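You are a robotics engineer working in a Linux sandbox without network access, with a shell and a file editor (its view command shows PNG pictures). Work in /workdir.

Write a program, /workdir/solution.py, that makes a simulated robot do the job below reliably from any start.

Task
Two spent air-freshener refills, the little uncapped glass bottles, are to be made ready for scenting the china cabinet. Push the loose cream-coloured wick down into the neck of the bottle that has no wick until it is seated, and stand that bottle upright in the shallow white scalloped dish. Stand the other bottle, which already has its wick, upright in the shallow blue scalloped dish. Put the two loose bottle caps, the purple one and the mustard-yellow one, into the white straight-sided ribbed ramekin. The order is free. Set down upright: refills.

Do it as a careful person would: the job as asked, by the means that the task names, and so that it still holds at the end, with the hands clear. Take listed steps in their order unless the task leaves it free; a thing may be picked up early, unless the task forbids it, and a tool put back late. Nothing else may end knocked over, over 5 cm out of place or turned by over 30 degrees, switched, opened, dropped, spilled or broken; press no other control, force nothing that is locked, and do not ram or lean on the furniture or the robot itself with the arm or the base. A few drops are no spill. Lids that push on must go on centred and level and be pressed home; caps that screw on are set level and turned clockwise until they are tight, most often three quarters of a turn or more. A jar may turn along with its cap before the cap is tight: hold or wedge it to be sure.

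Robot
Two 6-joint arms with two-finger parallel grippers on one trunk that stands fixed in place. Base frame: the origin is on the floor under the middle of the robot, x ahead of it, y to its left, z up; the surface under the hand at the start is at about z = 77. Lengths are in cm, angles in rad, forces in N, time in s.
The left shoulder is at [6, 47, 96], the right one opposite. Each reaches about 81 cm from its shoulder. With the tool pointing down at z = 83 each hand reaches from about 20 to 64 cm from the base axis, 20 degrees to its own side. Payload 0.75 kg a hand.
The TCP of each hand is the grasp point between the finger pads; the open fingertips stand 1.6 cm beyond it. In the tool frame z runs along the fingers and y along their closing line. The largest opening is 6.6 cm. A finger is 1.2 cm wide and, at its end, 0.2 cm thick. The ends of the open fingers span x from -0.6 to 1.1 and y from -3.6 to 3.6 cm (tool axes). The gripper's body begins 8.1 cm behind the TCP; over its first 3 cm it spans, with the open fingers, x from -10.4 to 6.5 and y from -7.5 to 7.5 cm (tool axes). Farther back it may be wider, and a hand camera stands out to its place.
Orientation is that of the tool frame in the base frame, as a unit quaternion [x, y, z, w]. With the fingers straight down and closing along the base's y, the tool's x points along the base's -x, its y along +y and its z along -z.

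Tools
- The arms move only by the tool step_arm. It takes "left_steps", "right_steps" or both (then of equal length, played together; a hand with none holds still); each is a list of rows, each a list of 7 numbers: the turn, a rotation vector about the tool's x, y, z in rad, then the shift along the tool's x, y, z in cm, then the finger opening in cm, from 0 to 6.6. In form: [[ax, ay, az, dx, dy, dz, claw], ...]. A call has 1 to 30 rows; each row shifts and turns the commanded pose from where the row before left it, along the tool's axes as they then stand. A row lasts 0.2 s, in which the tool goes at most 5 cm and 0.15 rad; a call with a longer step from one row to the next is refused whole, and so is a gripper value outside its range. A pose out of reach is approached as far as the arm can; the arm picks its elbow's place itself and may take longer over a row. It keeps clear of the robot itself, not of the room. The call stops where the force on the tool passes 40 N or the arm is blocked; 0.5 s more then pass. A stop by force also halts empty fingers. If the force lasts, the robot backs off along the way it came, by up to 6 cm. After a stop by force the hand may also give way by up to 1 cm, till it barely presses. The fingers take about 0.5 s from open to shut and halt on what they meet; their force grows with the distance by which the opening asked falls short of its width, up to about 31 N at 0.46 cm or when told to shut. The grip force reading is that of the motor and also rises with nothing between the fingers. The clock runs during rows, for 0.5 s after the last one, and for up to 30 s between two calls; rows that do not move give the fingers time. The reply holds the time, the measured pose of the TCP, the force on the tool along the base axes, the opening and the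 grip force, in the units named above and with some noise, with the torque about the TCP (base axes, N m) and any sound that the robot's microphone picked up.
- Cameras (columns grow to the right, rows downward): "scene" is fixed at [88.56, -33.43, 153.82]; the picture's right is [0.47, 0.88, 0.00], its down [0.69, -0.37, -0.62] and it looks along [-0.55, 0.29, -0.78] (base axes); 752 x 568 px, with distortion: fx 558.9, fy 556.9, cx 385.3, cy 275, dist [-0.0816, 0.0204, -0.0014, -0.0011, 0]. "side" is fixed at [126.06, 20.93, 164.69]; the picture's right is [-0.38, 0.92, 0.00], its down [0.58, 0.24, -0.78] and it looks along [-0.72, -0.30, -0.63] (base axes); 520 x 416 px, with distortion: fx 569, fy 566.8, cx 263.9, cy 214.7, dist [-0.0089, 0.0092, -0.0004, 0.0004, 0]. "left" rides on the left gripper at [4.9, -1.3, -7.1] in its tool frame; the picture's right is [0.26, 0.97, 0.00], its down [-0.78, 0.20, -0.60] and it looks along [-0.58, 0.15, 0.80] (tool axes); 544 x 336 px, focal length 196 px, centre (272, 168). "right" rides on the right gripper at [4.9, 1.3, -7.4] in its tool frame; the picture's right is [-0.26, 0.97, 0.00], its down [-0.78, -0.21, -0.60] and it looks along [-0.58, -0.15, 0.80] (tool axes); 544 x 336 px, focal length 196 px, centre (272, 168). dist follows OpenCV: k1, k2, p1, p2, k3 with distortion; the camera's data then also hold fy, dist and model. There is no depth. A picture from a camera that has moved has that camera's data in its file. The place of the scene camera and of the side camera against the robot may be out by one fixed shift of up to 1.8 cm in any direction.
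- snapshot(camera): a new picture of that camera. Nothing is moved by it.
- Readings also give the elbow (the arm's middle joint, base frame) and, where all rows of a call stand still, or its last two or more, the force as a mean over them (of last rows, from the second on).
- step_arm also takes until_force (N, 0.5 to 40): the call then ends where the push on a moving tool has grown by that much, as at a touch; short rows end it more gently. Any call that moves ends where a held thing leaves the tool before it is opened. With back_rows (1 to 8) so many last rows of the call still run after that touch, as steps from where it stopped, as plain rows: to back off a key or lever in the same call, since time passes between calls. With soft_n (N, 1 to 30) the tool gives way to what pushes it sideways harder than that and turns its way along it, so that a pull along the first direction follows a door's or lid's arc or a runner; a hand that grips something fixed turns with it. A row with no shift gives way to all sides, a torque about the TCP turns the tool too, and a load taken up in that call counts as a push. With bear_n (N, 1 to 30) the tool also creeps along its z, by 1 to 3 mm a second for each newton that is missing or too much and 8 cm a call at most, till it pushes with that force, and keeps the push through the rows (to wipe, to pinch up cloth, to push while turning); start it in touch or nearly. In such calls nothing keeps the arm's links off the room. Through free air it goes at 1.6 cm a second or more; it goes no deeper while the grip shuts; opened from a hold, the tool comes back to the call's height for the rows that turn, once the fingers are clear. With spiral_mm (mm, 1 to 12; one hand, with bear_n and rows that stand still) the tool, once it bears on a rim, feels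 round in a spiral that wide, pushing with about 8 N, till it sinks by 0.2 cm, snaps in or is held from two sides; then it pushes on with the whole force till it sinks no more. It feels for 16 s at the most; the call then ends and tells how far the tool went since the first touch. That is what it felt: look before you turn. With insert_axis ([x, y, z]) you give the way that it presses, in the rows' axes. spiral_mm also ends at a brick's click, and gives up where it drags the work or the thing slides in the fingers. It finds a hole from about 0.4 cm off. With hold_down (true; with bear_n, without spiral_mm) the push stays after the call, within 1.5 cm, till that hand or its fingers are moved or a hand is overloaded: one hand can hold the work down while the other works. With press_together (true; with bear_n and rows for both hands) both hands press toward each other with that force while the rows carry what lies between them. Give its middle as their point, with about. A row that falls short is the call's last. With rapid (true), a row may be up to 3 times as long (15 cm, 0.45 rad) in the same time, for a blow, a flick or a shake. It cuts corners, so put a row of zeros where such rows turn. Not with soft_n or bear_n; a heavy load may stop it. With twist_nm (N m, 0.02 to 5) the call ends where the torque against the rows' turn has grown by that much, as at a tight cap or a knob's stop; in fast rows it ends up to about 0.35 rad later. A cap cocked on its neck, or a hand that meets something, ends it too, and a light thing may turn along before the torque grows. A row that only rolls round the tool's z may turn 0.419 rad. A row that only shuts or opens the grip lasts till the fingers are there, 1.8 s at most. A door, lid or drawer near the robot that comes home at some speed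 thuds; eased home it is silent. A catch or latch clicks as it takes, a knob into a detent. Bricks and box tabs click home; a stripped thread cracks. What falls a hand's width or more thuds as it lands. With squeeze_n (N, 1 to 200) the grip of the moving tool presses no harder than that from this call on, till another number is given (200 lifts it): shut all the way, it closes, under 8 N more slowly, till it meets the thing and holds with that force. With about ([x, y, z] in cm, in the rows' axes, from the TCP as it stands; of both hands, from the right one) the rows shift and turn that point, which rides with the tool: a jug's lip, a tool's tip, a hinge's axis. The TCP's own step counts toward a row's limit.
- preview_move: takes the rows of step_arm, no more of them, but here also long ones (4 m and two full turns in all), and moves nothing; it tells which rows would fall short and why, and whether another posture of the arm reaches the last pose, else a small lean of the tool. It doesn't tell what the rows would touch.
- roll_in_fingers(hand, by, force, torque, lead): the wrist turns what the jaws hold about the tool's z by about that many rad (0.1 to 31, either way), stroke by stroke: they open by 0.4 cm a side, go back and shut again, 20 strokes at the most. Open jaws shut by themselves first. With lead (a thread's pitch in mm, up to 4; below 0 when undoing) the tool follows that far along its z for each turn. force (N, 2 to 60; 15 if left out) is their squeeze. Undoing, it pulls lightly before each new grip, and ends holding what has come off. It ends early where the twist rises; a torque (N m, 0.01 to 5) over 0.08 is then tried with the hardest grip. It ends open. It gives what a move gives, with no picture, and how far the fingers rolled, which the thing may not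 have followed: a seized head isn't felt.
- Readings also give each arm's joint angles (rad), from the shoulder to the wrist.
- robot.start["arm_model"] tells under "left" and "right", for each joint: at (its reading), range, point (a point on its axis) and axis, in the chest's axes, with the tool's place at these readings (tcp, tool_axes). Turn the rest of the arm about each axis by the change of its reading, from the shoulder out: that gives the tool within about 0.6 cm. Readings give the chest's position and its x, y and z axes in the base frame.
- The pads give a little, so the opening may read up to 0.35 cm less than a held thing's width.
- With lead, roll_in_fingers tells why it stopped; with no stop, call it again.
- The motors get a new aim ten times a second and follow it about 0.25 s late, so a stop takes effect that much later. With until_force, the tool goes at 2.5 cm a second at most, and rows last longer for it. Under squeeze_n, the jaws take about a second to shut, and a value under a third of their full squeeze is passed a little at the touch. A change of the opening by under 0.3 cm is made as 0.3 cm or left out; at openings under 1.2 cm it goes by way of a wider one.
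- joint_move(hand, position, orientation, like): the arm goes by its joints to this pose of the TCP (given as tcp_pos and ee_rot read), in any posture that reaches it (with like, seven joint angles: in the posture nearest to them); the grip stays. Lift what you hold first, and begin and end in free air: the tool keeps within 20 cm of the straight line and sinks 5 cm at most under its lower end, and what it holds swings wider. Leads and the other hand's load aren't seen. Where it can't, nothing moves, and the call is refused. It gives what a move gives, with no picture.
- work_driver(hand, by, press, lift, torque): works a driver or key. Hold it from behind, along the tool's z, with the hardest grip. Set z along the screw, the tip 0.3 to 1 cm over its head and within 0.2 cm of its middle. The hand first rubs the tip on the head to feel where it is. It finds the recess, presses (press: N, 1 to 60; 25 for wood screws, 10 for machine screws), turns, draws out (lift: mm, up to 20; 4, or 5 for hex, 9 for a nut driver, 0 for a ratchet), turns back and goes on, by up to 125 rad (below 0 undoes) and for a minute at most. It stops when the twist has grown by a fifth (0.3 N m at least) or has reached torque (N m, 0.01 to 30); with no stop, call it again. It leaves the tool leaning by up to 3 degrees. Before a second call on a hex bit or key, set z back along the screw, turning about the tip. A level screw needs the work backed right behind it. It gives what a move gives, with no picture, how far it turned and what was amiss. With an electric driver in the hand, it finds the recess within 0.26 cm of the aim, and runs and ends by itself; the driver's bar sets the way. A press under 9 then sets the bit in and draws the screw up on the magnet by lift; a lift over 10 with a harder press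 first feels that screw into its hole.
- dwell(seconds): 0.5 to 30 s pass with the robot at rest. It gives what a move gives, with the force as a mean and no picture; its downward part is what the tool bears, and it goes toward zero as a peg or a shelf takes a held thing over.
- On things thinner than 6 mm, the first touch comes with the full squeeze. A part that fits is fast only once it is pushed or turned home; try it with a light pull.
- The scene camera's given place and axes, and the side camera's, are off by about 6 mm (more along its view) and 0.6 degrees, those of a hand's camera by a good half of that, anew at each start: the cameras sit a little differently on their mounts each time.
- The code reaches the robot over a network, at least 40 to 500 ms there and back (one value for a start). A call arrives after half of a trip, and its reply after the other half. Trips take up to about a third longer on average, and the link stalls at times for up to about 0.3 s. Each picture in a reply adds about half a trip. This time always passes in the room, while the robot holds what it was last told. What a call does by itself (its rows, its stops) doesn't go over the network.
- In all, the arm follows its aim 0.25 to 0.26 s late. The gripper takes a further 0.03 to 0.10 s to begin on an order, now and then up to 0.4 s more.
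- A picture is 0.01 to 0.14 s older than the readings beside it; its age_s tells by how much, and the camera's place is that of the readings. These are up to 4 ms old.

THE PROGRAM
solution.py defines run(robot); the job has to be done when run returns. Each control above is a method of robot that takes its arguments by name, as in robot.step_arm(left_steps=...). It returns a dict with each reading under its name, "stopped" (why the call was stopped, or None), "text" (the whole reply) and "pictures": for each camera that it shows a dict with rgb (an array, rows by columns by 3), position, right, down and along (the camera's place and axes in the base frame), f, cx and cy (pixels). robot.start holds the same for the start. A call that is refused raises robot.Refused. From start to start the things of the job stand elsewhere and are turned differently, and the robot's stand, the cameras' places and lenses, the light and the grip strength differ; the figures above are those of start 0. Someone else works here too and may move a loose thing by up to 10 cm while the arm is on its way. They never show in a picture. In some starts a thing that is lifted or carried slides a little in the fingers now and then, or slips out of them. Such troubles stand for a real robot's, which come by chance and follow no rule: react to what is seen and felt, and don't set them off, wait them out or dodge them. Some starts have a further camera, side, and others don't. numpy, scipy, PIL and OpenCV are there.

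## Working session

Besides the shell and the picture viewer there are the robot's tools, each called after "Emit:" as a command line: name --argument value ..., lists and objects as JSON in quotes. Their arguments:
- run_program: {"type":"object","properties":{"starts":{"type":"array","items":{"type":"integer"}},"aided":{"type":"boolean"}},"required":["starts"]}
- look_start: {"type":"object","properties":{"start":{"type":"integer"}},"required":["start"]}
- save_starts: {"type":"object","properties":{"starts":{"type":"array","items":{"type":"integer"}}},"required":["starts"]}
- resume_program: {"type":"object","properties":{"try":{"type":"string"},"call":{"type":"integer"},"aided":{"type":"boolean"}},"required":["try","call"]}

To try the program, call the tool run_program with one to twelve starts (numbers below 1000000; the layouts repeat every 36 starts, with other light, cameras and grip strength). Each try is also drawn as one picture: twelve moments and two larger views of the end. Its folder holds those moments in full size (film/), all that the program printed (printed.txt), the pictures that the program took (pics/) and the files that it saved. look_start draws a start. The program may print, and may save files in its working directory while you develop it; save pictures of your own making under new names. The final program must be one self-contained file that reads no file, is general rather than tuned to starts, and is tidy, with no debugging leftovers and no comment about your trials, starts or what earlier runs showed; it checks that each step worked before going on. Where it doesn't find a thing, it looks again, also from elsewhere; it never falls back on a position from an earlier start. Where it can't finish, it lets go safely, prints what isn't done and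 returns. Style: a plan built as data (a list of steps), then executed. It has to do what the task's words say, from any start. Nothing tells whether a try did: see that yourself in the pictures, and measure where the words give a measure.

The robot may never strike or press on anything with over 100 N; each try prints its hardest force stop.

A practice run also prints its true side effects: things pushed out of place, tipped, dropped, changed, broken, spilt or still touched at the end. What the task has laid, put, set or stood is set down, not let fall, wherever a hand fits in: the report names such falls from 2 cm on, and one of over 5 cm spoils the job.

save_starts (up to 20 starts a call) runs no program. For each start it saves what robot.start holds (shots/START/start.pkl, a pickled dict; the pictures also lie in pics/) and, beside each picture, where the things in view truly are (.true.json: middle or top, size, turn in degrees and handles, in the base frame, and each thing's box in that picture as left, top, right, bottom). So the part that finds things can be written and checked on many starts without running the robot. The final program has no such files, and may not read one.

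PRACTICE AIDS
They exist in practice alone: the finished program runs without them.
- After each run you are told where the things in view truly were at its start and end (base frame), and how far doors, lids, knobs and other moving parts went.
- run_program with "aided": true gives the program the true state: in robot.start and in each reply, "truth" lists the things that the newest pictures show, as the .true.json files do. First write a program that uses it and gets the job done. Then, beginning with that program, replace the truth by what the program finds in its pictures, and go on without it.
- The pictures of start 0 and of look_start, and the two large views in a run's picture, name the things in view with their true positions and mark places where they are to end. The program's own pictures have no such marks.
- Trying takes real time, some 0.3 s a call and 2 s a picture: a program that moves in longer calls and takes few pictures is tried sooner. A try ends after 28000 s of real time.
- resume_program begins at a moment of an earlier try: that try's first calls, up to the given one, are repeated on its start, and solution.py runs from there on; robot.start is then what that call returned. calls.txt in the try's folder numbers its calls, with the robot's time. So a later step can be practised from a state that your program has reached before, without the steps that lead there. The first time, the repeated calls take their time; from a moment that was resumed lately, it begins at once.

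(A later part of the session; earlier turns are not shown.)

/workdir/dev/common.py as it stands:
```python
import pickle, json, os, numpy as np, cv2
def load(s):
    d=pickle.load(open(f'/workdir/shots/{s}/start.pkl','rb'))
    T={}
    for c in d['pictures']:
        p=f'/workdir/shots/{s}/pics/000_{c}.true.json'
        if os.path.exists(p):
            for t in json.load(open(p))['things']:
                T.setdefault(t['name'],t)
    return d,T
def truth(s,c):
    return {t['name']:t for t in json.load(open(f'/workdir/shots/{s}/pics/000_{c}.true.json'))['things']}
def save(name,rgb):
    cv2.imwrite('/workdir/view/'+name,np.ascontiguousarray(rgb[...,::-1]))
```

View /workdir/view/scenes0.png

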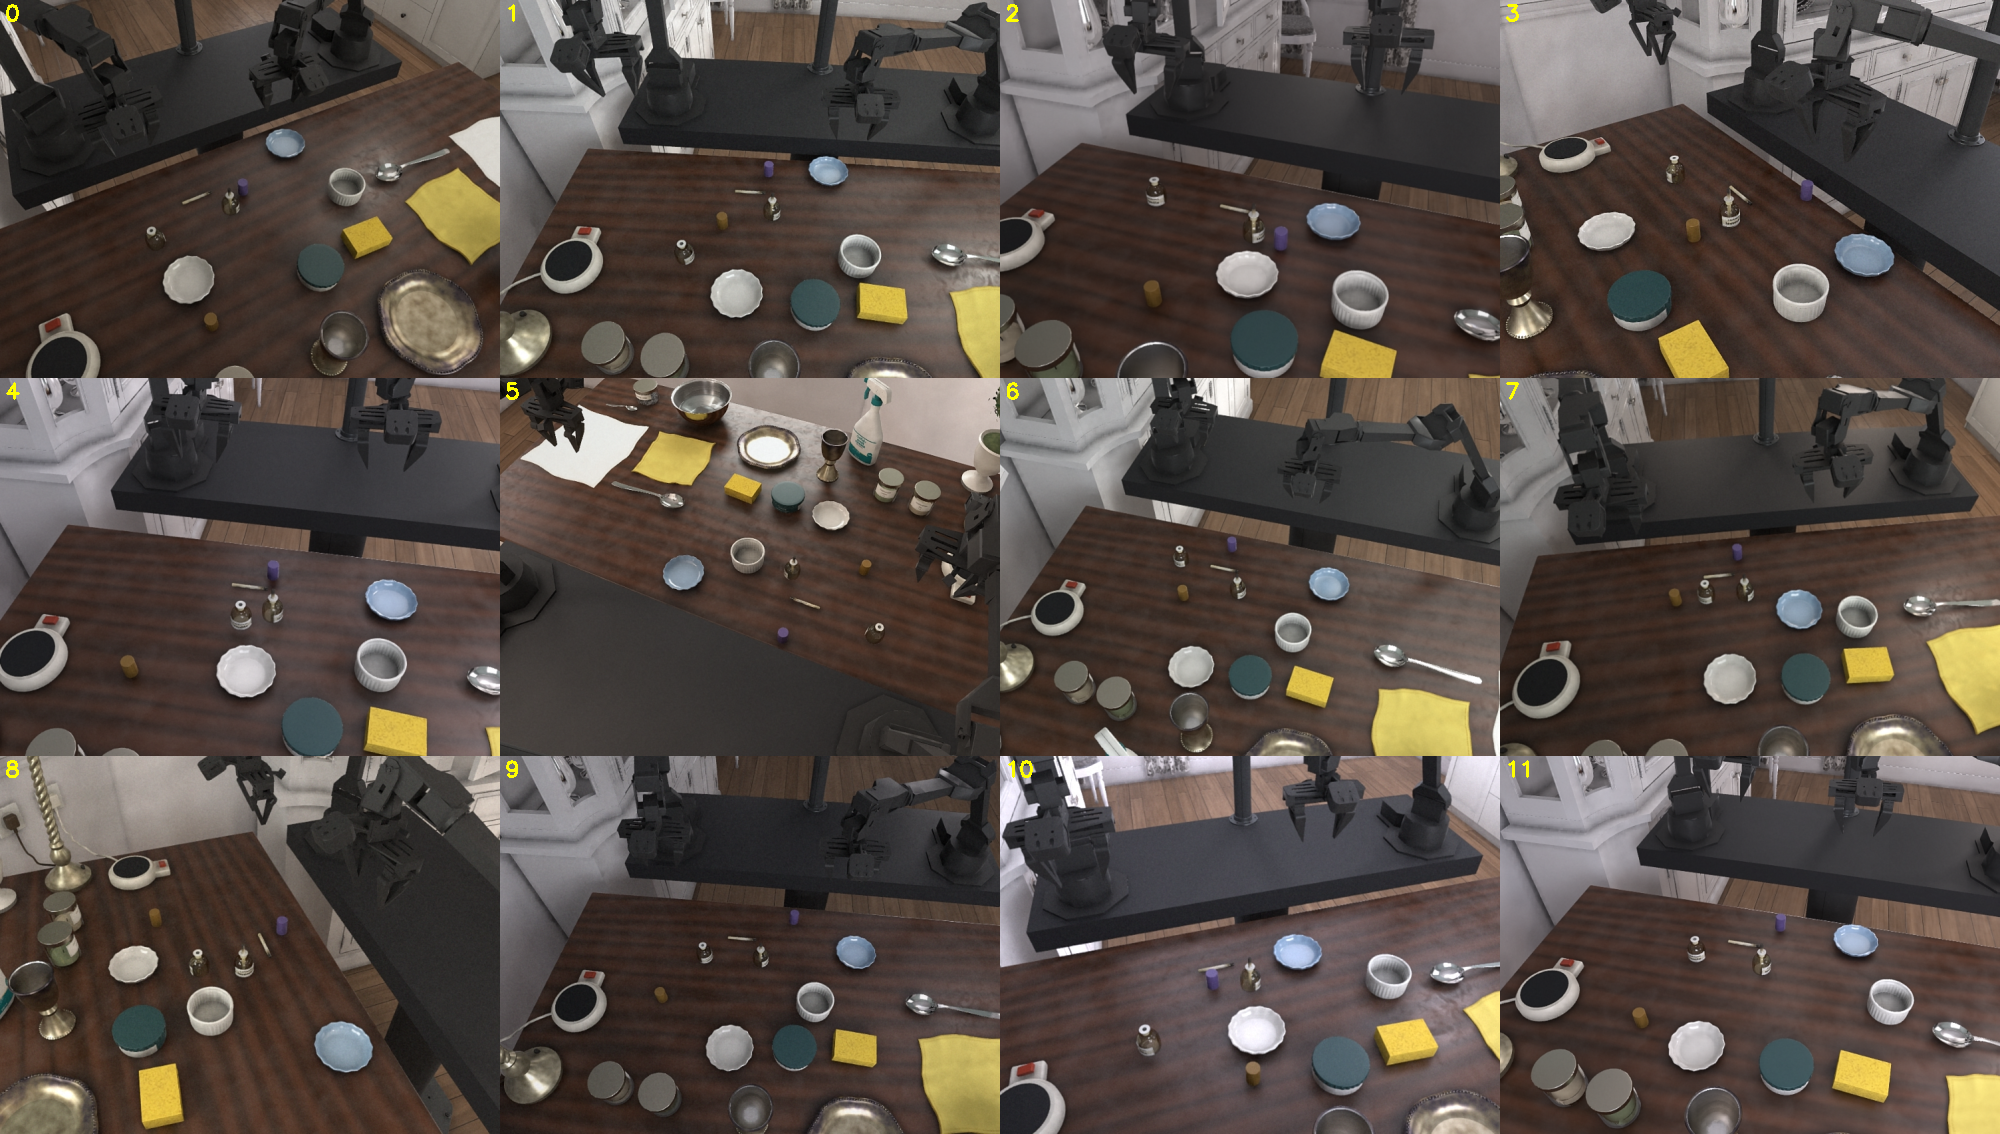

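View /workdir/view/s0.png

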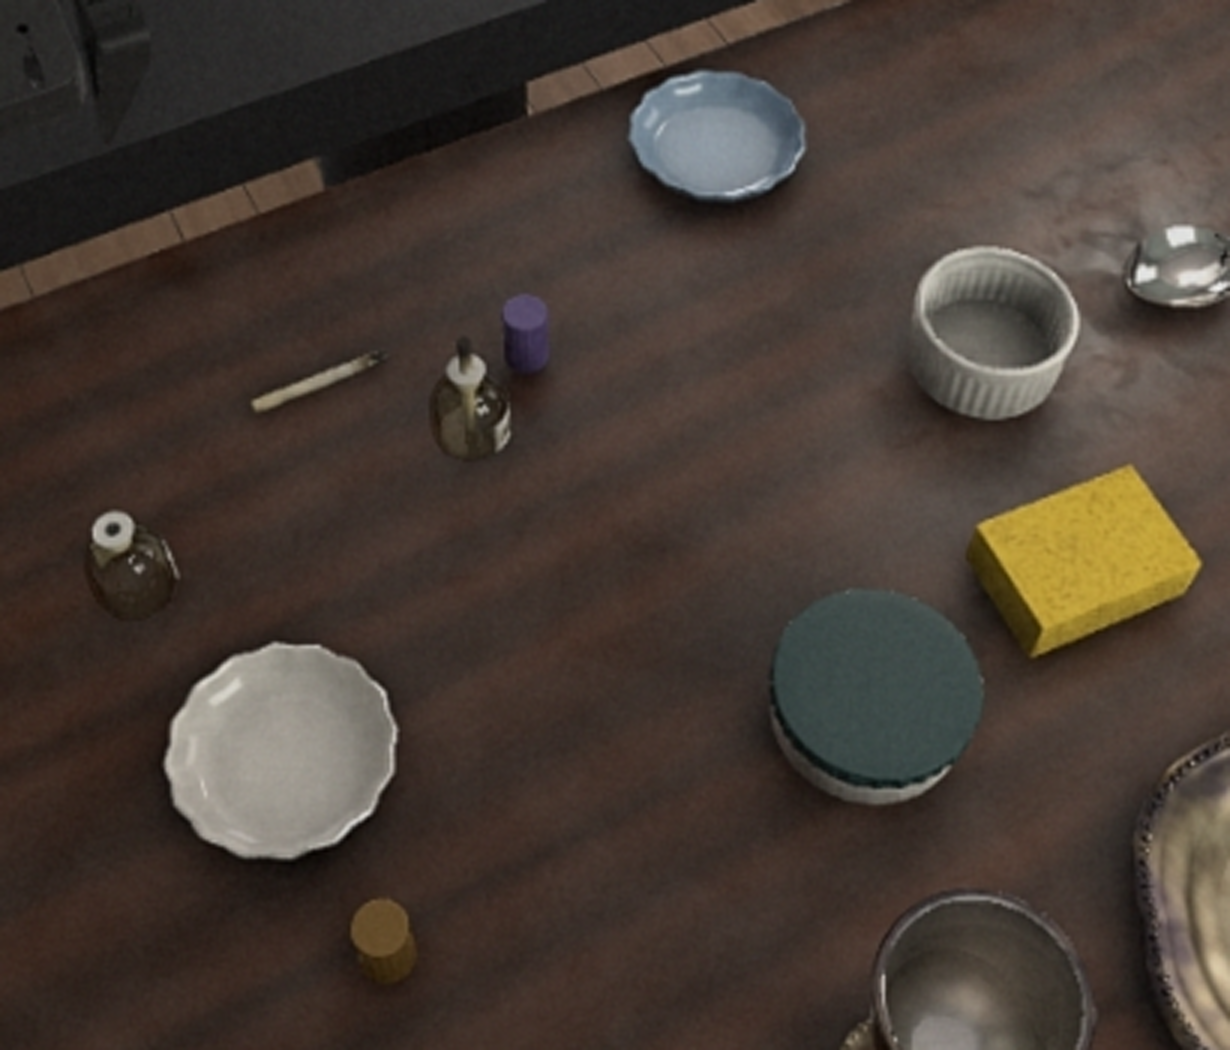

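View /workdir/view/r0.png

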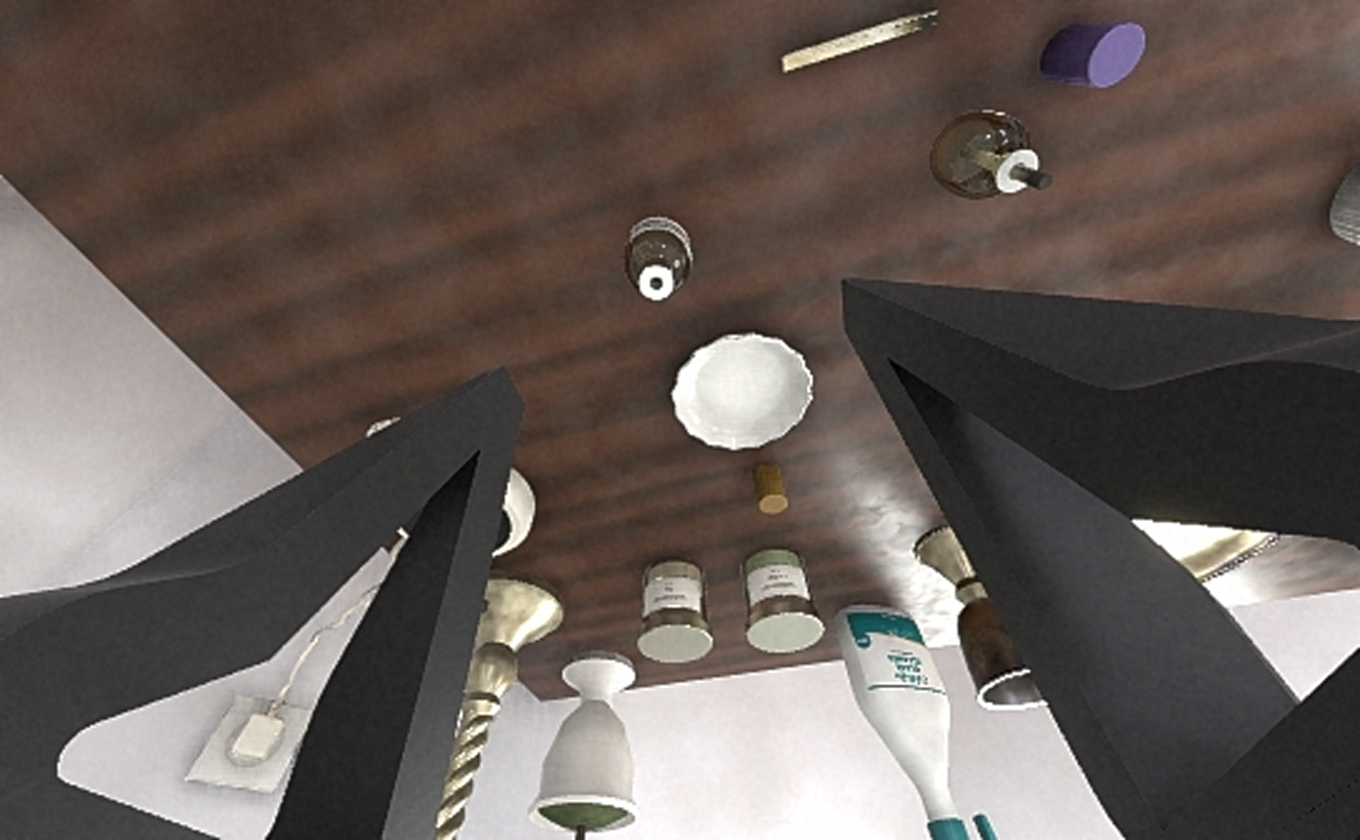

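```bash
cd /workdir; cat > solution.py <<'E'
import numpy as np, pickle, os, time
from scipy.spatial.transform import Rotation as Rot
LOG=[]
def pose(r,h): return np.array(r[h+'_tcp_pos']),Rot.from_quat(r[h+'_ee_rot']).as_matrix()
def tool(az,tilt,roll=0):
    R0=np.diag([-1.,1,-1])
    return (Rot.from_euler('z',az)*Rot.from_euler('y',-tilt)).as_matrix()@R0@Rot.from_euler('z',roll).as_matrix()
def run(robot):
    print(os.getcwd(), [a for a in dir(robot) if not a.startswith('_')])
    r=robot.start
    print(r.keys())
    h='right'
    p,R=pose(r,h)
    def go(p1,R1,claw=6.6,v=2.5,w=0.12,still=0,**kw):
        nonlocal p,R
        p1=np.array(p1,float)
        rv=Rot.from_matrix(R.T@R1).as_rotvec()
        n=int(max(1,np.ceil(np.linalg.norm(p1-p)/v),np.ceil(np.linalg.norm(rv)/w)))
        rows=[];Rk=R
        for i in range(n):
            rows.append([*map(float,rv/n),*map(float,Rk.T@(p1-p)/n),claw]);Rk=Rk@Rot.from_rotvec(rv/n).as_matrix()
        rows+= [[0,0,0,0,0,0,claw]]*still
        t=time.time()
        r=robot.step_arm(right_steps=rows,**kw)
        p,R=p1,R1
        pm,Rm=pose(r,h)
        print('go',np.round(p1,2),'err',np.round(pm-p1,2),np.round(np.degrees(Rot.from_matrix(Rm@R1.T).as_rotvec()),2),r['stopped'],r['right_ft_force'],r['time'],list(r['pictures']),round(time.time()-t,2))
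        LOG.append(('go',p1,R1,r))
        return r
    def snap(c):
        t=time.time()
        r=robot.snapshot(camera=c);LOG.append(('snap',c,None,r));print('snap',c,r['time'] if 'time' in r else None,round(time.time()-t,2));return r
    r=go([40,-30,95],tool(0,0));print(r['text']);print(r.keys())
    r=snap('right');print(r['text']);print(r.keys())
    r=go([40,-30,95],tool(0,0),still=3)
    r=go([40,-30,95],tool(0,0),still=3)
    for ax in range(3):
        for sg in (1,-1):
            for i in range(6):
                d=np.zeros(3);d[ax]=0.1*sg
                go(p+d,R)
    r=go([40,-33,90],tool(0.4,0));snap('right')
    r=go([40,-33,88],tool(0.4,0.5));snap('right')
    r=go([40,-33,88],tool(0.4,1.0));snap('right');snap('scene')
    r=go([40,-33,88],tool(0.4,1.0),claw=0,still=4);snap('right')
    r=go([55,-25,90],tool(0.4,0.7),claw=3,still=4);snap('right')
    r=go([34,-20,88],tool(1.57,0),claw=6.6,still=4);snap('right')
    print(robot.preview_move(right_steps=[[0,0,0,0,0,30,6.6]])['text'])
    print(robot.preview_move(right_steps=[[0,0,0,-50,0,0,6.6]]))
    pickle.dump((robot.start,LOG),open('log.pkl','wb'))
E
```

```text
(no output)
```

Emit:
run_program --starts '[0]' --aided true

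```text
start 0: the program ran to its end; ended at 48 s after 55 calls; force stops 0; side effects: none; picture: runs/003_start0/film.png
truly, at the start (base frame, cm): vanilla refill bottle middle [41.9, -33.4, 80.0], turned -127.0 degrees; white scent dish middle [54.2, -30.1, 78.0], turned -130.0 degrees; lavender refill bottle middle [41.0, -14.0, 80.0], turned 180.0 degrees; blue scent dish middle [28.7, 8.7, 78.0], turned 47.0 degrees; lavender refill cap middle [37.5, -8.9, 79.0], turned 84.0 degrees; ramekin middle [49.7, 14.0, 79.3], turned 26.0 degrees; vanilla refill cap middle [64.9, -29.5, 79.0], turned -120.0 degrees; lavender wick middle [41.0, -14.0, 81.5], turned 180.0 degrees; vanilla wick middle [34.0, -20.0, 77.3], turned 180.0 degrees; polish lid middle [65.0, -4.0, 80.3], turned -90.0 degrees; polishing sponge middle [63.5, 10.0, 78.6]; silver polish tub middle [65.0, -4.0, 78.8], turned -90.0 degrees; warmer switch middle [51.5, -58.1, 79.3], turned to -12.0 degrees (shut -12.0, open 12.0); serving spoon middle [51.0, 37.0, 78.1], turned -92.0 degrees; candle warmer middle [58.2, -58.0, 78.7], turned 180.0 degrees
truly, at the end (base frame, cm): vanilla refill bottle middle [41.9, -33.4, 80.0], turned -127.0 degrees; white scent dish middle [54.2, -30.1, 78.0], turned -130.0 degrees; lavender refill bottle middle [41.0, -14.0, 80.0], turned 180.0 degrees; blue scent dish middle [28.7, 8.7, 78.0], turned 47.0 degrees; lavender refill cap middle [37.5, -8.9, 79.0], turned 84.0 degrees; ramekin middle [49.7, 14.0, 79.3], turned 26.0 degrees; vanilla refill cap middle [64.9, -29.5, 79.0], turned -120.0 degrees; vanilla wick middle [34.0, -20.0, 77.3], turned 180.0 degrees; lavender wick middle [41.0, -14.0, 81.5], turned 180.0 degrees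; polish lid middle [65.0, -4.0, 80.3], turned -90.0 degrees; polishing sponge middle [63.5, 10.0, 78.6]; silver polish tub middle [65.0, -4.0, 78.8], turned -90.0 degrees; serving spoon middle [51.0, 37.0, 78.1], turned -92.0 degrees; warmer switch middle [51.5, -58.1, 79.3], turned to -12.0 degrees (shut -12.0, open 12.0)
truly, parts that move: warmer switch turns from -12 (shut) to 12 (open) degrees: -12 at the start, -12 to -12 on the way, -12 at the end
-7.7, -11.1, -1.0] 47.8 [] 3.29
snap right None 0.75
every row is in reach
{'stopped': None, 'text': 'right hand would fall short: row 1 (row 1: joint 2 at its end (1 is at the shoulder); short by 17.2 cm and 0.0 rad; no clear posture reaches the last pose from here)', 'right hand would fall short': 'row 1 (row 1: joint 2 at its end (1 is at the shoulder); short by 17.2 cm and 0.0 rad; no clear posture reaches the last pose from here)', 'truth': [{'name': 'vanilla refill bottle', 'centre': [41.9, -33.4, 80.0], 'size': [4.2, 4.1, 6.1], 'yaw': -127.0, 'tilt': 0, 'foot_top_z': [77.0, 83.1]}, {'name': 'white scent dish', 'centre': [54.2, -30.1, 78.0], 'size': [10.8, 10.8, 2.1], 'yaw': -130.0, 'tilt': 0, 'foot_top_z': [77.0, 79.1]}, {'name': 'lavender refill bottle', 'centre': [41.0, -14.0, 80.0], 'size': [4.2, 4.1, 6.1], 'yaw': 180.0, 'tilt': 0, 'foot_top_z': [77.0, 83.1]}, {'name': 'blue scent dish', 'centre': [28.7, 8.7, 78.0], 'size': [10.8, 10.8, 2.1], 'yaw': 47.0, 'tilt': 0, 'foot_top_z': [77.0, 79.1]}, {'name': 'lavender refill cap', 'centre': [37.5, -8.9, 79.0], 'size': [2.5, 2.5, 4.0], 'yaw': 84.0, 'tilt': 0, 'foot_top_z': [77.0, 81.0]}, {'name': 'ramekin', 'centre': [49.7, 14.0, 79.3], 'size': [9.0, 8.8, 4.6], 'yaw': 26.0, 'tilt': 0, 'foot_top_z': [77.0, 81.6]}, {'name': 'vanilla refill cap', 'centre': [64.9, -29.5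, 79.0], 'size': [2.5, 2.5, 4.0], 'yaw': -120.0, 'tilt': 0, 'foot_top_z': [77.0, 81.0]}, {'name': 'vanilla wick', 'centre': [34.0, -20.0, 77.3], 'size': [0.7, 0.7, 8.0], 'yaw': 180.0, 'tilt': 90, 'foot_top_z': [76.9, 77.8]}, {'name': 'lavender wick', 'centre': [41.0, -14.0, 81.5], 'size': [0.7, 0.7, 8.0], 'yaw': 180.0, 'tilt': 0, 'foot_top_z': [77.5, 85.5]}, {'name': 'polish lid', 'centre': [65.0, -4.0, 80.3], 'size': [10.1, 9.9, 1.2], 'yaw': -90.0, 'tilt': 0, 'foot_top_z': [79.7, 80.9]}, {'name': 'polishing sponge', 'centre': [63.5, 10.0, 78.6], 'corners': [[66.2, 5.2, 78.8], [67.0, 14.3, 78.8], [60.8, 14.8, 78.8], [60.0, 5.7, 78.8]], 'top_z': 80.2}, {'name': 'silver polish tub', 'centre': [65.0, -4.0, 78.8], 'size': [9.4, 9.4, 3.6], 'yaw': -90.0, 'tilt': 0, 'foot_top_z': [77.0, 80.6]}, {'name': 'serving spoon', 'centre': [51.0, 37.0, 78.1], 'size': [26.8, 5.7, 2.1], 'yaw': -92.0, 'tilt': 0, 'foot_top_z': [77.0, 79.2], 'handles': [[51.1, 40.7, 78.0]]}, {'name': 'warmer switch', 'centre': [51.5, -58.1, 79.3], 'moves': 'turns', 'axis': [-1.0, 0.0, 0.0], 'pivot': [51.5, -58.0, 79.1], 'now': -12.0, 'shut_open': [-12.0, 12.0]}], 'pictures': {}}
```

```bash
cd /workdir; ls runs/003_start0 runs/003_start0/pics; cut -c1-260 runs/003_start0/printed.txt | grep -v "^{'stopped" | head -110; head -5 runs/003_start0/calls.txt
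```

```text
runs/003_start0:
calls.txt
film
film.png
log.pkl
pics
printed.txt
solution.py

runs/003_start0/pics:
000_left.json
000_left.png
000_right.json
000_right.png
000_scene.json
000_scene.png
000_side.json
000_side.png
002_right.json
002_right.png
048_right.json
048_right.png
050_right.json
050_right.png
053_right.json
053_right.png
054_scene.json
054_scene.png
056_right.json
056_right.png
058_right.json
058_right.png
061_right.json
061_right.png
/workdir/runs/003_start0 ['Refused', 'start']
dict_keys(['stopped', 'text', 'time', 'left_tcp_pos', 'left_ee_rot', 'left_ft_force', 'left_torque', 'left_opening', 'left_grip_force', 'left_joint angles', 'left_elbow', 'right_tcp_pos', 'right_ee_rot', 'right_ft_force', 'right_torque', 'right_opening', 'righ
go [ 40. -30.  95.] err [0.04 0.33 0.7 ] [ 0.46 -0.8   0.11] None [2.9, 2.3, 6.9] 1.4 [] 1.28
time: 1.4
left_tcp_pos: [35.4, 2.44, 100.3]
left_ee_rot: [0.001, 1.0, 0.009, -0.003]
left_ft_force: [1.7, -2.0, 0.8]
left_torque: [0.03, 0.11, -0.02]
left_opening: 6.59
left_grip_force: 0.1
left_joint angles: [0.99, 0.719, 0.0, 0.663, -0.005, 1.777, 0.986]
left_elbow: [19.3, 26.69, 114.59]
right_tcp_pos: [40.04, -29.67, 95.7]
right_ee_rot: [-0.001, 1.0, 0.004, 0.007]
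right_ft_force: [2.9, 2.3, 6.9]
right_torque: [-0.13, 0.37, -0.05]
right_opening: 6.59
right_grip_force: 0.1
right_joint angles: [0.469, 0.117, 0.0, 1.773, 0.002, 1.237, 0.468]
right_elbow: [14.4, -42.7, 125.1]
right joints allow a turn about the tool's z of: [2.443, -3.491]
chest position: [0.0, 0.03, 96.0]
chest axes: [[1.0, 0.0, 0.0], [0.0, 1.0, 0.0], [0.0, 0.0, 1.0]]
dict_keys(['stopped', 'text', 'time', 'left_tcp_pos', 'left_ee_rot', 'left_ft_force', 'left_torque', 'left_opening', 'left_grip_force', 'left_joint angles', 'left_elbow', 'right_tcp_pos', 'right_ee_rot', 'right_ft_force', 'right_torque', 'right_opening', 'righ
snap right None 0.42
taken
dict_keys(['stopped', 'text', 'taken', 'truth', 'pictures'])
go [ 40. -30.  95.] err [0.08 0.3  0.5 ] [ 0.34 -0.57  0.11] None [-3.0, -0.5, 4.3] 3.0 [] 1.08
go [ 40. -30.  95.] err [0.07 0.29 0.47] [ 0.34 -0.57  0.  ] None [-3.3, -1.2, 2.6] 4.4 [] 1.14
go [ 40.1 -30.   95. ] err [-0.04  0.27  0.45] [ 0.34 -0.46  0.11] None [-3.2, -1.2, 4.7] 5.2 [] 0.71
go [ 40.2 -30.   95. ] err [-0.09  0.2   0.32] [ 0.34 -0.34  0.11] None [-9.9, -4.1, 0.1] 6.0 [] 1.01
go [ 40.3 -30.   95. ] err [-0.13  0.08  0.26] [ 0.23 -0.34  0.11] None [-10.7, -4.1, -2.2] 6.9 [] 0.69
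go [ 40.4 -30.   95. ] err [-0.19  0.1   0.18] [ 0.23 -0.23  0.11] None [-14.7, -7.1, -4.4] 7.7 [] 0.64
go [ 40.5 -30.   95. ] err [-0.21  0.14  0.12] [ 0.11 -0.11  0.11] None [-14.8, -6.1, -3.7] 8.6 [] 0.69
go [ 40.6 -30.   95. ] err [-0.12  0.12  0.16] [ 0.23 -0.23  0.11] None [-15.1, -6.5, -3.5] 9.4 [] 0.67
go [ 40.5 -30.   95. ] err [-0.    0.12  0.16] [ 0.23 -0.23  0.11] None [-7.2, -1.8, -0.7] 10.2 [] 0.68
go [ 40.4 -30.   95. ] err [0.1  0.11 0.16] [ 0.23 -0.23  0.11] None [-1.5, -0.4, 1.7] 11.1 [] 1.03
go [ 40.3 -30.   95. ] err [0.19 0.11 0.14] [ 0.23 -0.23  0.11] None [5.8, 3.5, 4.4] 12.0 [] 0.72
go [ 40.2 -30.   95. ] err [0.27 0.1  0.12] [ 0.23 -0.11  0.11] None [7.5, 2.7, 4.8] 12.8 [] 0.67
go [ 40.1 -30.   95. ] err [0.29 0.08 0.03] [0.11 0.   0.11] None [9.5, 3.1, 4.1] 13.6 [] 0.64
go [ 40. -30.  95.] err [ 0.31  0.06 -0.04] [0.   0.23 0.11] None [9.3, 3.8, 4.1] 14.4 [] 0.67
go [ 40.  -29.9  95. ] err [ 0.28 -0.03 -0.06] [0.   0.23 0.11] None [7.9, 2.7, 3.1] 15.2 [] 0.67
go [ 40.  -29.8  95. ] err [ 0.2  -0.02 -0.07] [0.   0.23 0.  ] None [6.4, 1.1, 1.9] 16.1 [] 0.66
go [ 40.  -29.7  95. ] err [ 0.17 -0.04 -0.08] [0.   0.23 0.11] None [5.2, 0.9, 1.6] 16.9 [] 1.01
go [ 40.  -29.6  95. ] err [ 0.14 -0.07 -0.11] [0.   0.23 0.11] None [4.5, 2.2, 1.8] 17.7 [] 0.7
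go [ 40.  -29.5  95. ] err [ 0.11 -0.13 -0.11] [0.   0.23 0.11] None [-1.3, -1.0, -0.7] 18.6 [] 0.72
go [ 40.  -29.4  95. ] err [ 0.05 -0.2  -0.08] [0.   0.23 0.11] None [-0.7, -1.5, -0.2] 19.4 [] 0.67
go [ 40.  -29.5  95. ] err [ 0.04 -0.08 -0.09] [0.   0.23 0.11] None [3.5, 0.3, 0.7] 20.3 [] 0.69
go [ 40.  -29.6  95. ] err [ 0.04  0.03 -0.09] [0.   0.23 0.11] None [-0.2, -0.4, -0.6] 21.1 [] 0.69
go [ 40.  -29.7  95. ] err [ 0.04  0.12 -0.09] [0.   0.23 0.11] None [2.8, 2.0, 1.9] 21.9 [] 1.13
go [ 40.  -29.8  95. ] err [ 0.05  0.19 -0.1 ] [0.   0.23 0.11] None [4.3, 3.4, 2.2] 22.7 [] 0.68
go [ 40.  -29.9  95. ] err [ 0.11  0.18 -0.1 ] [0.   0.23 0.11] None [8.5, 5.6, 3.7] 23.6 [] 0.7
go [ 40. -30.  95.] err [ 0.07  0.25 -0.18] [-0.11  0.34  0.11] None [10.5, 6.2, 4.5] 24.4 [] 0.66
go [ 40.  -30.   95.1] err [ 0.07  0.21 -0.29] [-0.11  0.34  0.11] None [4.5, 3.4, 0.4] 25.2 [] 0.66
go [ 40.  -30.   95.2] err [ 0.07  0.2  -0.39] [-0.11  0.34  0.11] None [5.4, 3.3, -1.3] 26.1 [] 0.74
go [ 40.  -30.   95.3] err [ 0.02  0.13 -0.5 ] [-0.23  0.46  0.11] None [0.8, 1.4, -4.9] 26.9 [] 0.63
go [ 40.  -30.   95.4] err [-0.03  0.09 -0.56] [-0.34  0.69  0.  ] None [-1.5, 0.1, -5.6] 27.7 [] 1.11
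go [ 40.  -30.   95.5] err [-0.02  0.09 -0.64] [-0.34  0.69  0.  ] None [-1.1, -0.8, -5.6] 28.6 [] 0.8
go [ 40.  -30.   95.6] err [-0.11  0.08 -0.72] [-0.34  0.92  0.  ] None [-3.4, -1.2, -7.9] 29.4 [] 0.76
go [ 40.  -30.   95.5] err [-0.09  0.08 -0.6 ] [-0.34  0.8   0.  ] None [-0.9, 0.1, -4.6] 30.2 [] 0.71
go [ 40.  -30.   95.4] err [-0.08  0.08 -0.48] [-0.34  0.8   0.  ] None [3.6, 1.9, -2.2] 31.1 [] 0.79
go [ 40.  -30.   95.3] err [-0.08  0.08 -0.37] [-0.34  0.8   0.  ] None [4.9, 3.4, 0.0] 31.9 [] 0.75
go [ 40.  -30.   95.2] err [-0.02  0.09 -0.26] [-0.23  0.69  0.  ] None [6.4, 3.6, 2.0] 32.7 [] 0.67
go [ 40.  -30.   95.1] err [ 0.02  0.12 -0.16] [-0.23  0.46  0.  ] None [4.6, 2.5, 1.8] 33.5 [] 1.1
go [ 40. -30.  95.] err [ 0.08  0.14 -0.05] [-0.11  0.34  0.  ] None [7.3, 4.5, 3.5] 34.4 [] 0.75
go [ 40. -33.  90.] err [0.13 0.39 0.64] [ 0.14 -0.67 -0.19] None [2.3, 1.7, 6.9] 35.8 [] 1.34
snap right None 0.46
go [ 40. -33.  88.] err [ 0.11 -0.02 -0.38] [-0.57  1.28 -0.26] None [13.7, 5.6, -3.5] 37.6 [] 1.51
snap right None 0.52
go [ 40. -33.  88.] err [0.25 0.36 0.55] [0.02 0.35 0.27] None [1.9, 1.7, 8.2] 39.6 [] 1.87
snap right None 0.5
snap scene None 0.95
go [ 40. -33.  88.] err [0.29 0.15 0.53] [ 0.1   0.06 -0.52] None [3.0, -1.2, 3.8] 42.0 [] 1.62
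snap right None 0.44
go [ 55. -25.  90.] err [-6.03 -3.14 -0.62] [ 2.76 -5.72  0.04] None [-13.9, -4.7, 0.9] 43.8 [] 1.46
snap right None 0.42
go [ 34. -20.  88.] err [-5.6  -3.15 -2.5 ] [ 2.43 -6.   -0.28] None [-7.7, -11.1, -1.0] 47.8 [] 3.29
snap right None 0.75
every row is in reach
1 1.4 s step_arm
2 1.5 s snapshot
3 3.0 s step_arm
4 4.4 s step_arm
5 5.2 s step_arm
```

```bash
cd /workdir; python3 -c "
import pickle
s,L=pickle.load(open('runs/003_start0/log.pkl','rb'))
for e in L[-6:]:
    if e[0]=='go':
        print({k:v for k,v in e[3].items() if k not in('truth','text','pictures') and not k.startswith('left') and not k.startswith('chest')})
"; cd dev; python3 -c "
from common import *
import glob
ims=[cv2.imread(f)[...,::-1] for f in sorted(glob.glob('/workdir/runs/003_start0/pics/0[456]*_right.png'))]
save('a.png',cv2.resize(np.vstack([np.hstack(ims[:2]),np.hstack(ims[2:4]),np.hstack(ims[4:6])]),None,fx=1.5,fy=1.5,interpolation=cv2.INTER_CUBIC))
"
```

```text
{'stopped': None, 'time': 42.0, 'right_tcp_pos': [40.29, -32.85, 88.53], 'right_ee_rot': [-0.17, 0.861, 0.094, 0.47], 'right_ft_force': [3.0, -1.2, 3.8], 'right_mean force': [2.75, -0.22, 5.13], 'right_torque': [0.07, -0.15, 0.06], 'right_opening': 0.0, 'right_grip_force': 22.0, 'right_joint angles': [0.391, 0.014, 0.0, 2.646, -0.003, -0.517, 0.003], 'right_elbow': [11.89, -44.58, 125.89], "right joints allow a turn about the tool's z of": [2.967, -2.967]}
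{'stopped': None, 'time': 43.8, 'right_tcp_pos': [48.97, -28.14, 89.38], 'right_ee_rot': [-0.182, 0.901, 0.081, 0.386], 'right_ft_force': [-13.9, -4.7, 0.9], 'right_torque': [0.07, -0.36, 0.0], 'right_opening': 3.0, 'right_grip_force': 0.0, 'right_joint angles': [0.417, 0.183, 0.0, 2.178, 0.227, -0.03, -0.213], 'right_elbow': [16.3, -42.39, 124.39], 'right hand out of reach, approached as far as the arm can': "row 5 (row 5: the arm can't take that pose from this posture; short by 1.9 cm and 0.035 rad)", "right joints allow a turn about the tool's z of": [4.363, -3.316]}
{'stopped': None, 'time': 47.8, 'right_tcp_pos': [28.4, -23.15, 85.5], 'right_ee_rot': [-0.704, 0.708, -0.022, 0.052], 'right_ft_force': [-7.7, -11.1, -1.0], 'right_mean force': [-8.39, -10.58, -0.45], 'right_torque': [0.35, -0.19, -0.03], 'right_opening': 6.59, 'right_grip_force': 0.1, 'right_joint angles': [0.848, 0.082, 0.0, 2.222, -0.077, 0.738, -0.663], 'right_elbow': [11.49, -40.69, 125.41], "right joints allow a turn about the tool's z of": [3.665, -2.269]}
```

View /workdir/view/a.png

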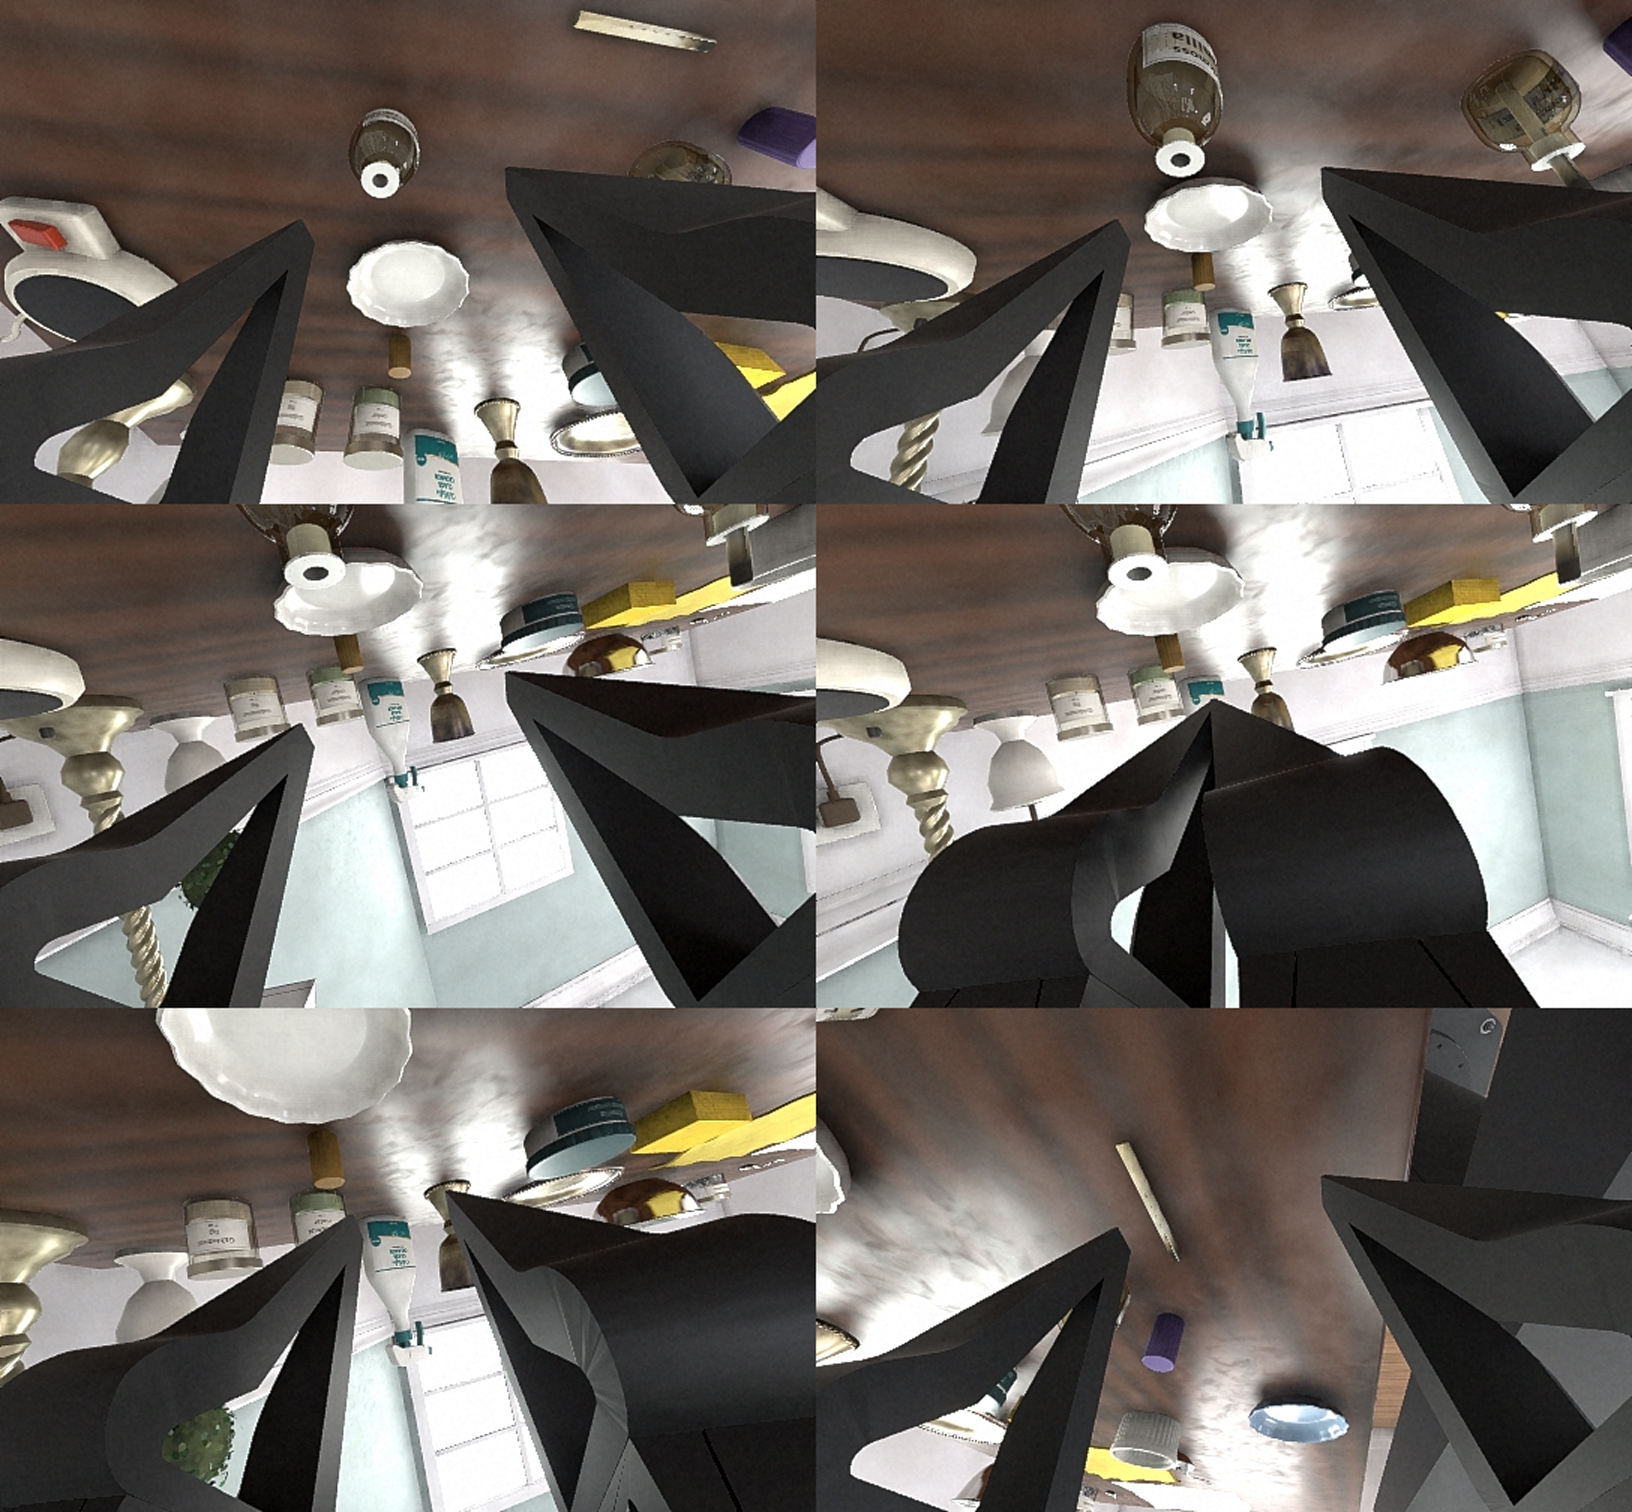

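```bash
cd /workdir/dev; cat >> common.py <<'E'
from scipy.spatial.transform import Rotation as Rot
from scipy.optimize import least_squares
def camR(c): 
    R=np.array([c['right'],c['down'],c['along']],float)
    u,_,vt=np.linalg.svd(R); return u@vt
def proj(c,P,R=None,p=None):
    R=camR(c) if R is None else R; p=np.array(c['position']) if p is None else p
    q=(np.asarray(P,float)-p)@R.T
    x,y=q[...,0]/q[...,2],q[...,1]/q[...,2]
    if 'dist' in c:
        k1,k2,p1,p2,k3=c['dist']; r2=x*x+y*y; k=1+k1*r2+k2*r2**2+k3*r2**3
        x,y=x*k+2*p1*x*y+p2*(r2+2*x*x), y*k+p1*(r2+2*y*y)+2*p2*x*y
    return np.stack([c['f']*x+c['cx'],c.get('fy',c['f'])*y+c['cy']],-1)
def ring(c,r,z,n=48):
    a=np.linspace(0,2*np.pi,n,endpoint=False)
    return np.stack([c[0]+r*np.cos(a),c[1]+r*np.sin(a),z+0*a],-1)
PROF={'cap':[(1.25,0),(1.25,4)],'dish':[(3.8,0),(5.35,2.0)],'ramekin':[(4.2,0),(4.45,4.5)],'bottle':[(2.05,0),(2.05,3.8),(1.0,6.1)],'tub':[(4.7,0),(4.7,3.6)]}
def shape(t):
    for k,pr in PROF.items():
        if t['name'].endswith(k) and t.get('tilt',0)==0:
            return np.vstack([ring(t['centre'],r,t['foot_top_z'][0]+z) for r,z in pr])
def fitcam(c,things,prior=(1.0,0.1),verbose=False):
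    H,W=c['rgb'].shape[:2]
    R0=camR(c);p0=np.array(c['position'])
    it=[(shape(t),np.array(t['box']),t['name']) for t in things if 'box' in t and shape(t) is not None]
    it=[i for i in it if ((i[0]-p0)@R0[2]).min()>3 and i[1][0]>-100 and i[1][2]<W+100 and i[1][1]>-100 and i[1][3]<H+100]
    def res(x):
        R=R0@Rot.from_rotvec(x[3:]).as_matrix().T
        out=[]
        for S,b,_ in it:
            u=proj(c,S,R,p0+x[:3]); out.append(np.r_[u.min(0),u.max(0)]-b)
        return np.concatenate(out+[x[:3]/prior[0]*.5,x[3:]/prior[1]*.5])
    s=least_squares(res,np.zeros(6),loss='soft_l1',f_scale=0.7)
    if verbose:
        for i,(S,b,n) in enumerate(it): print('   ',n,np.round(s.fun[4*i:4*i+4],1))
    return s.x,np.median(np.abs(s.fun[:-6])),len(it)
E
python3 -c "
from common import *
np.set_printoptions(suppress=True,precision=2)
for s in range(12):
    d,T=load(s)
    for c in ['scene','right','left']:
        x,r,n=fitcam(d['pictures'][c],truth(s,c).values(),verbose=s==0)
        print(s,c,x[:3],np.degrees(x[3:]),round(r,2),n)
s,L=pickle.load(open('/workdir/runs/003_start0/log.pkl','rb'))
for e in L:
    if e[0]=='go': last=e[3]
    if e[0]=='snap':
        c=e[3]['pictures'][e[1]]
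        x,r,n=fitcam(c,e[3]['truth'])
        p=np.array(last['right_tcp_pos'])
        print(e[1],x[:3],np.degrees(x[3:]),round(r,2),n,'tcp shift',x[:3]+np.cross(x[3:],p-c['position']),last['right_joint angles'])
"
```

```text
    vanilla refill bottle [ 0.2  0.6 -0.6  0.3]
    white scent dish [ 0.8 -0.2 -0.5 -1.5]
    lavender refill bottle [ 0.1 -0.  -0.6  1.2]
    blue scent dish [ 1.2 -0.2 -0.2 -1.6]
    lavender refill cap [ 0.3 -0.1 -0.4  0. ]
    ramekin [ 0.2  1.4 -1.1  0.2]
    vanilla refill cap [ 0.   0.1 -0.5 -0.1]
    silver polish tub [  0.2 -32.7   7.5   0.3]
0 scene [-0.17  0.48  0.13] [ 0.26 -1.2   0.25] 0.34 8
    vanilla refill bottle [ 2.2 -3.3  5.3  0.4]
    white scent dish [ 0.6  1.2 -0.4  0.2]
    lavender refill bottle [-0.5 -1.6  5.8 -0.9]
    lavender refill cap [-1.7  1.3 -0.7  0.1]
    ramekin [-33.7 -22.7  45.3   4.5]
    vanilla refill cap [-3.2 -0.3 -1.   0.4]
0 right [-0.97 -5.32 -3.5 ] [ 9.45 -5.34  2.65] 1.25 6
    vanilla refill bottle [-28.3   1.7  15.9   0. ]
    white scent dish [-4.2 -1.7 30.5 43.2]
    lavender refill bottle [ 2.5 -0.8  2.9  0.4]
    blue scent dish [ -0.6 -19.6  -0.7   1.1]
    lavender refill cap [-0.4  0.6  0.5  0.3]
    ramekin [-1.2  0.3  6.  -0.3]
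    vanilla refill cap [-8.8 -8.1  8.5 -1.2]
    silver polish tub [-3.5 -4.6  1.1 14. ]
0 left [-1.47  1.44  1.43] [-4.72 -1.04  1.04] 1.74 8
1 scene [ 0.6   0.65 -0.49] [ 0.38  0.38 -0.04] 0.37 8
1 right [-1.82 -2.37 -0.85] [ 7.07 -3.39 -1.77] 1.64 6
1 left [ 0.53 -1.29  3.25] [ 3.32 -0.04  0.57] 3.85 6
2 scene [ 1.1  -0.13  0.33] [ 0.19  0.19 -0.55] 0.4 7
2 right [ 0.89 -4.7   0.47] [1.88 0.27 7.29] 2.41 6
2 left [ 0.78 -0.13  0.27] [ 2.83 -1.16  0.26] 1.0 4
3 scene [ 0.74 -0.46  0.08] [0.81 0.5  0.22] 0.35 8
3 right [-0.46  0.09 -0.89] [ 0.7  -3.81 -2.37] 0.8 3
3 left [-0.25 -0.93  0.15] [ 2.   -1.71 -0.08] 1.02 5
4 scene [-0.69  0.48 -0.58] [-0.3  -0.73  0.14] 0.57 7
4 right [ 3.67 -3.71  3.12] [0.57 2.37 4.53] 2.85 7
4 left [-0.32  1.26 -0.27] [ 0.13 -1.76 -1.02] 0.28 3
5 scene [-1.07  0.21  0.23] [-0.34  0.08 -0.55] 0.24 7
5 right [ 1.55 -3.04 -1.64] [ 9.85  1.11 -2.42] 1.45 3
5 left [0. 0. 0.] [0. 0. 0.] nan 0
6 scene [-0.36 -0.25 -0.34] [-0.25 -0.08 -0.23] 0.39 7
6 right [ 0.06 -0.17  0.76] [ 0.35  1.73 -1.22] 0.31 5
6 left [-0.66  0.82  1.07] [-2.29  1.06  0.15] 0.27 5
7 scene [-0.67  1.28 -0.26] [-0.43 -0.48 -0.43] 0.46 8
7 right [ 0.11 -3.76 -1.96] [6.09 0.09 2.05] 3.45 4
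7 left [-1.02  2.22 -1.9 ] [ 1.25 -5.72 -0.4 ] 1.36 5
8 scene [-1.06 -1.01 -0.65] [-0.33 -0.16  0.33] 0.68 7
8 right [-0.01 -0.49  0.46] [ 2.64  1.91 -1.32] 0.42 5
8 left [-0.24  0.33 -0.52] [-0.57 -3.27  3.54] 0.42 4
9 scene [ 0.8  -0.48 -0.26] [ 0.42 -0.04 -0.16] 0.49 8
9 right [-0.27 -1.55 -0.24] [-2.73 -2.85  5.71] 0.95 5
9 left [0.56 2.54 0.83] [-3.95  2.84 -1.05] 0.89 6
10 scene [0.45 0.87 0.34] [-0.69 -1.05  0.26] 0.46 7
10 right [ 8.42 -6.58 -1.36] [10.22 12.14  1.79] 3.72 5
10 left [-0.16  0.67 -0.49] [-1.07 -0.73 -2.93] 0.52 4
11 scene [-0.13 -1.37 -1.61] [0.44 0.43 0.39] 0.53 7
11 right [ 0.21 -1.22 -0.55] [-0.68  1.52 -0.1 ] 0.47 6
11 left [ 0.32 -0.3  -0.17] [ 0.48 -2.32  1.81] 0.27 4
right [0. 0. 0.] [0. 0. 0.] nan 0 tcp shift [0. 0. 0.] [0.469, 0.117, 0.0, 1.773, 0.002, 1.237, 0.468]
right [0. 0. 0.] [0. 0. 0.] nan 0 tcp shift [0. 0. 0.] [0.4, 0.15, 0.0, 1.913, -0.002, 1.068, 0.003]
right [0. 0. 0.] [0. 0. 0.] nan 0 tcp shift [0. 0. 0.] [0.387, 0.0, 0.0, 2.33, 0.01, 0.335, -0.017]
right [0. 0. 0.] [0. 0. 0.] nan 0 tcp shift [0. 0. 0.] [0.389, 0.012, 0.0, 2.641, -0.033, -0.506, 0.021]
scene [0. 0. 0.] [0. 0. 0.] nan 0 tcp shift [0. 0. 0.] [0.389, 0.012, 0.0, 2.641, -0.033, -0.506, 0.021]
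right [0. 0. 0.] [0. 0. 0.] nan 0 tcp shift [0. 0. 0.] [0.391, 0.014, 0.0, 2.646, -0.003, -0.517, 0.003]
right [0. 0. 0.] [0. 0. 0.] nan 0 tcp shift [0. 0. 0.] [0.417, 0.183, 0.0, 2.178, 0.227, -0.03, -0.213]
right [0. 0. 0.] [0. 0. 0.] nan 0 tcp shift [0. 0. 0.] [0.848, 0.082, 0.0, 2.222, -0.077, 0.738, -0.663]
numpy/_core/fromnumeric.py:3860: RuntimeWarning: Mean of empty slice.
  return _methods._mean(a, axis=axis, dtype=dtype,
numpy/_core/_methods.py:144: RuntimeWarning: invalid value encountered in scalar divide
  ret = ret.dtype.type(ret / rcount)
```

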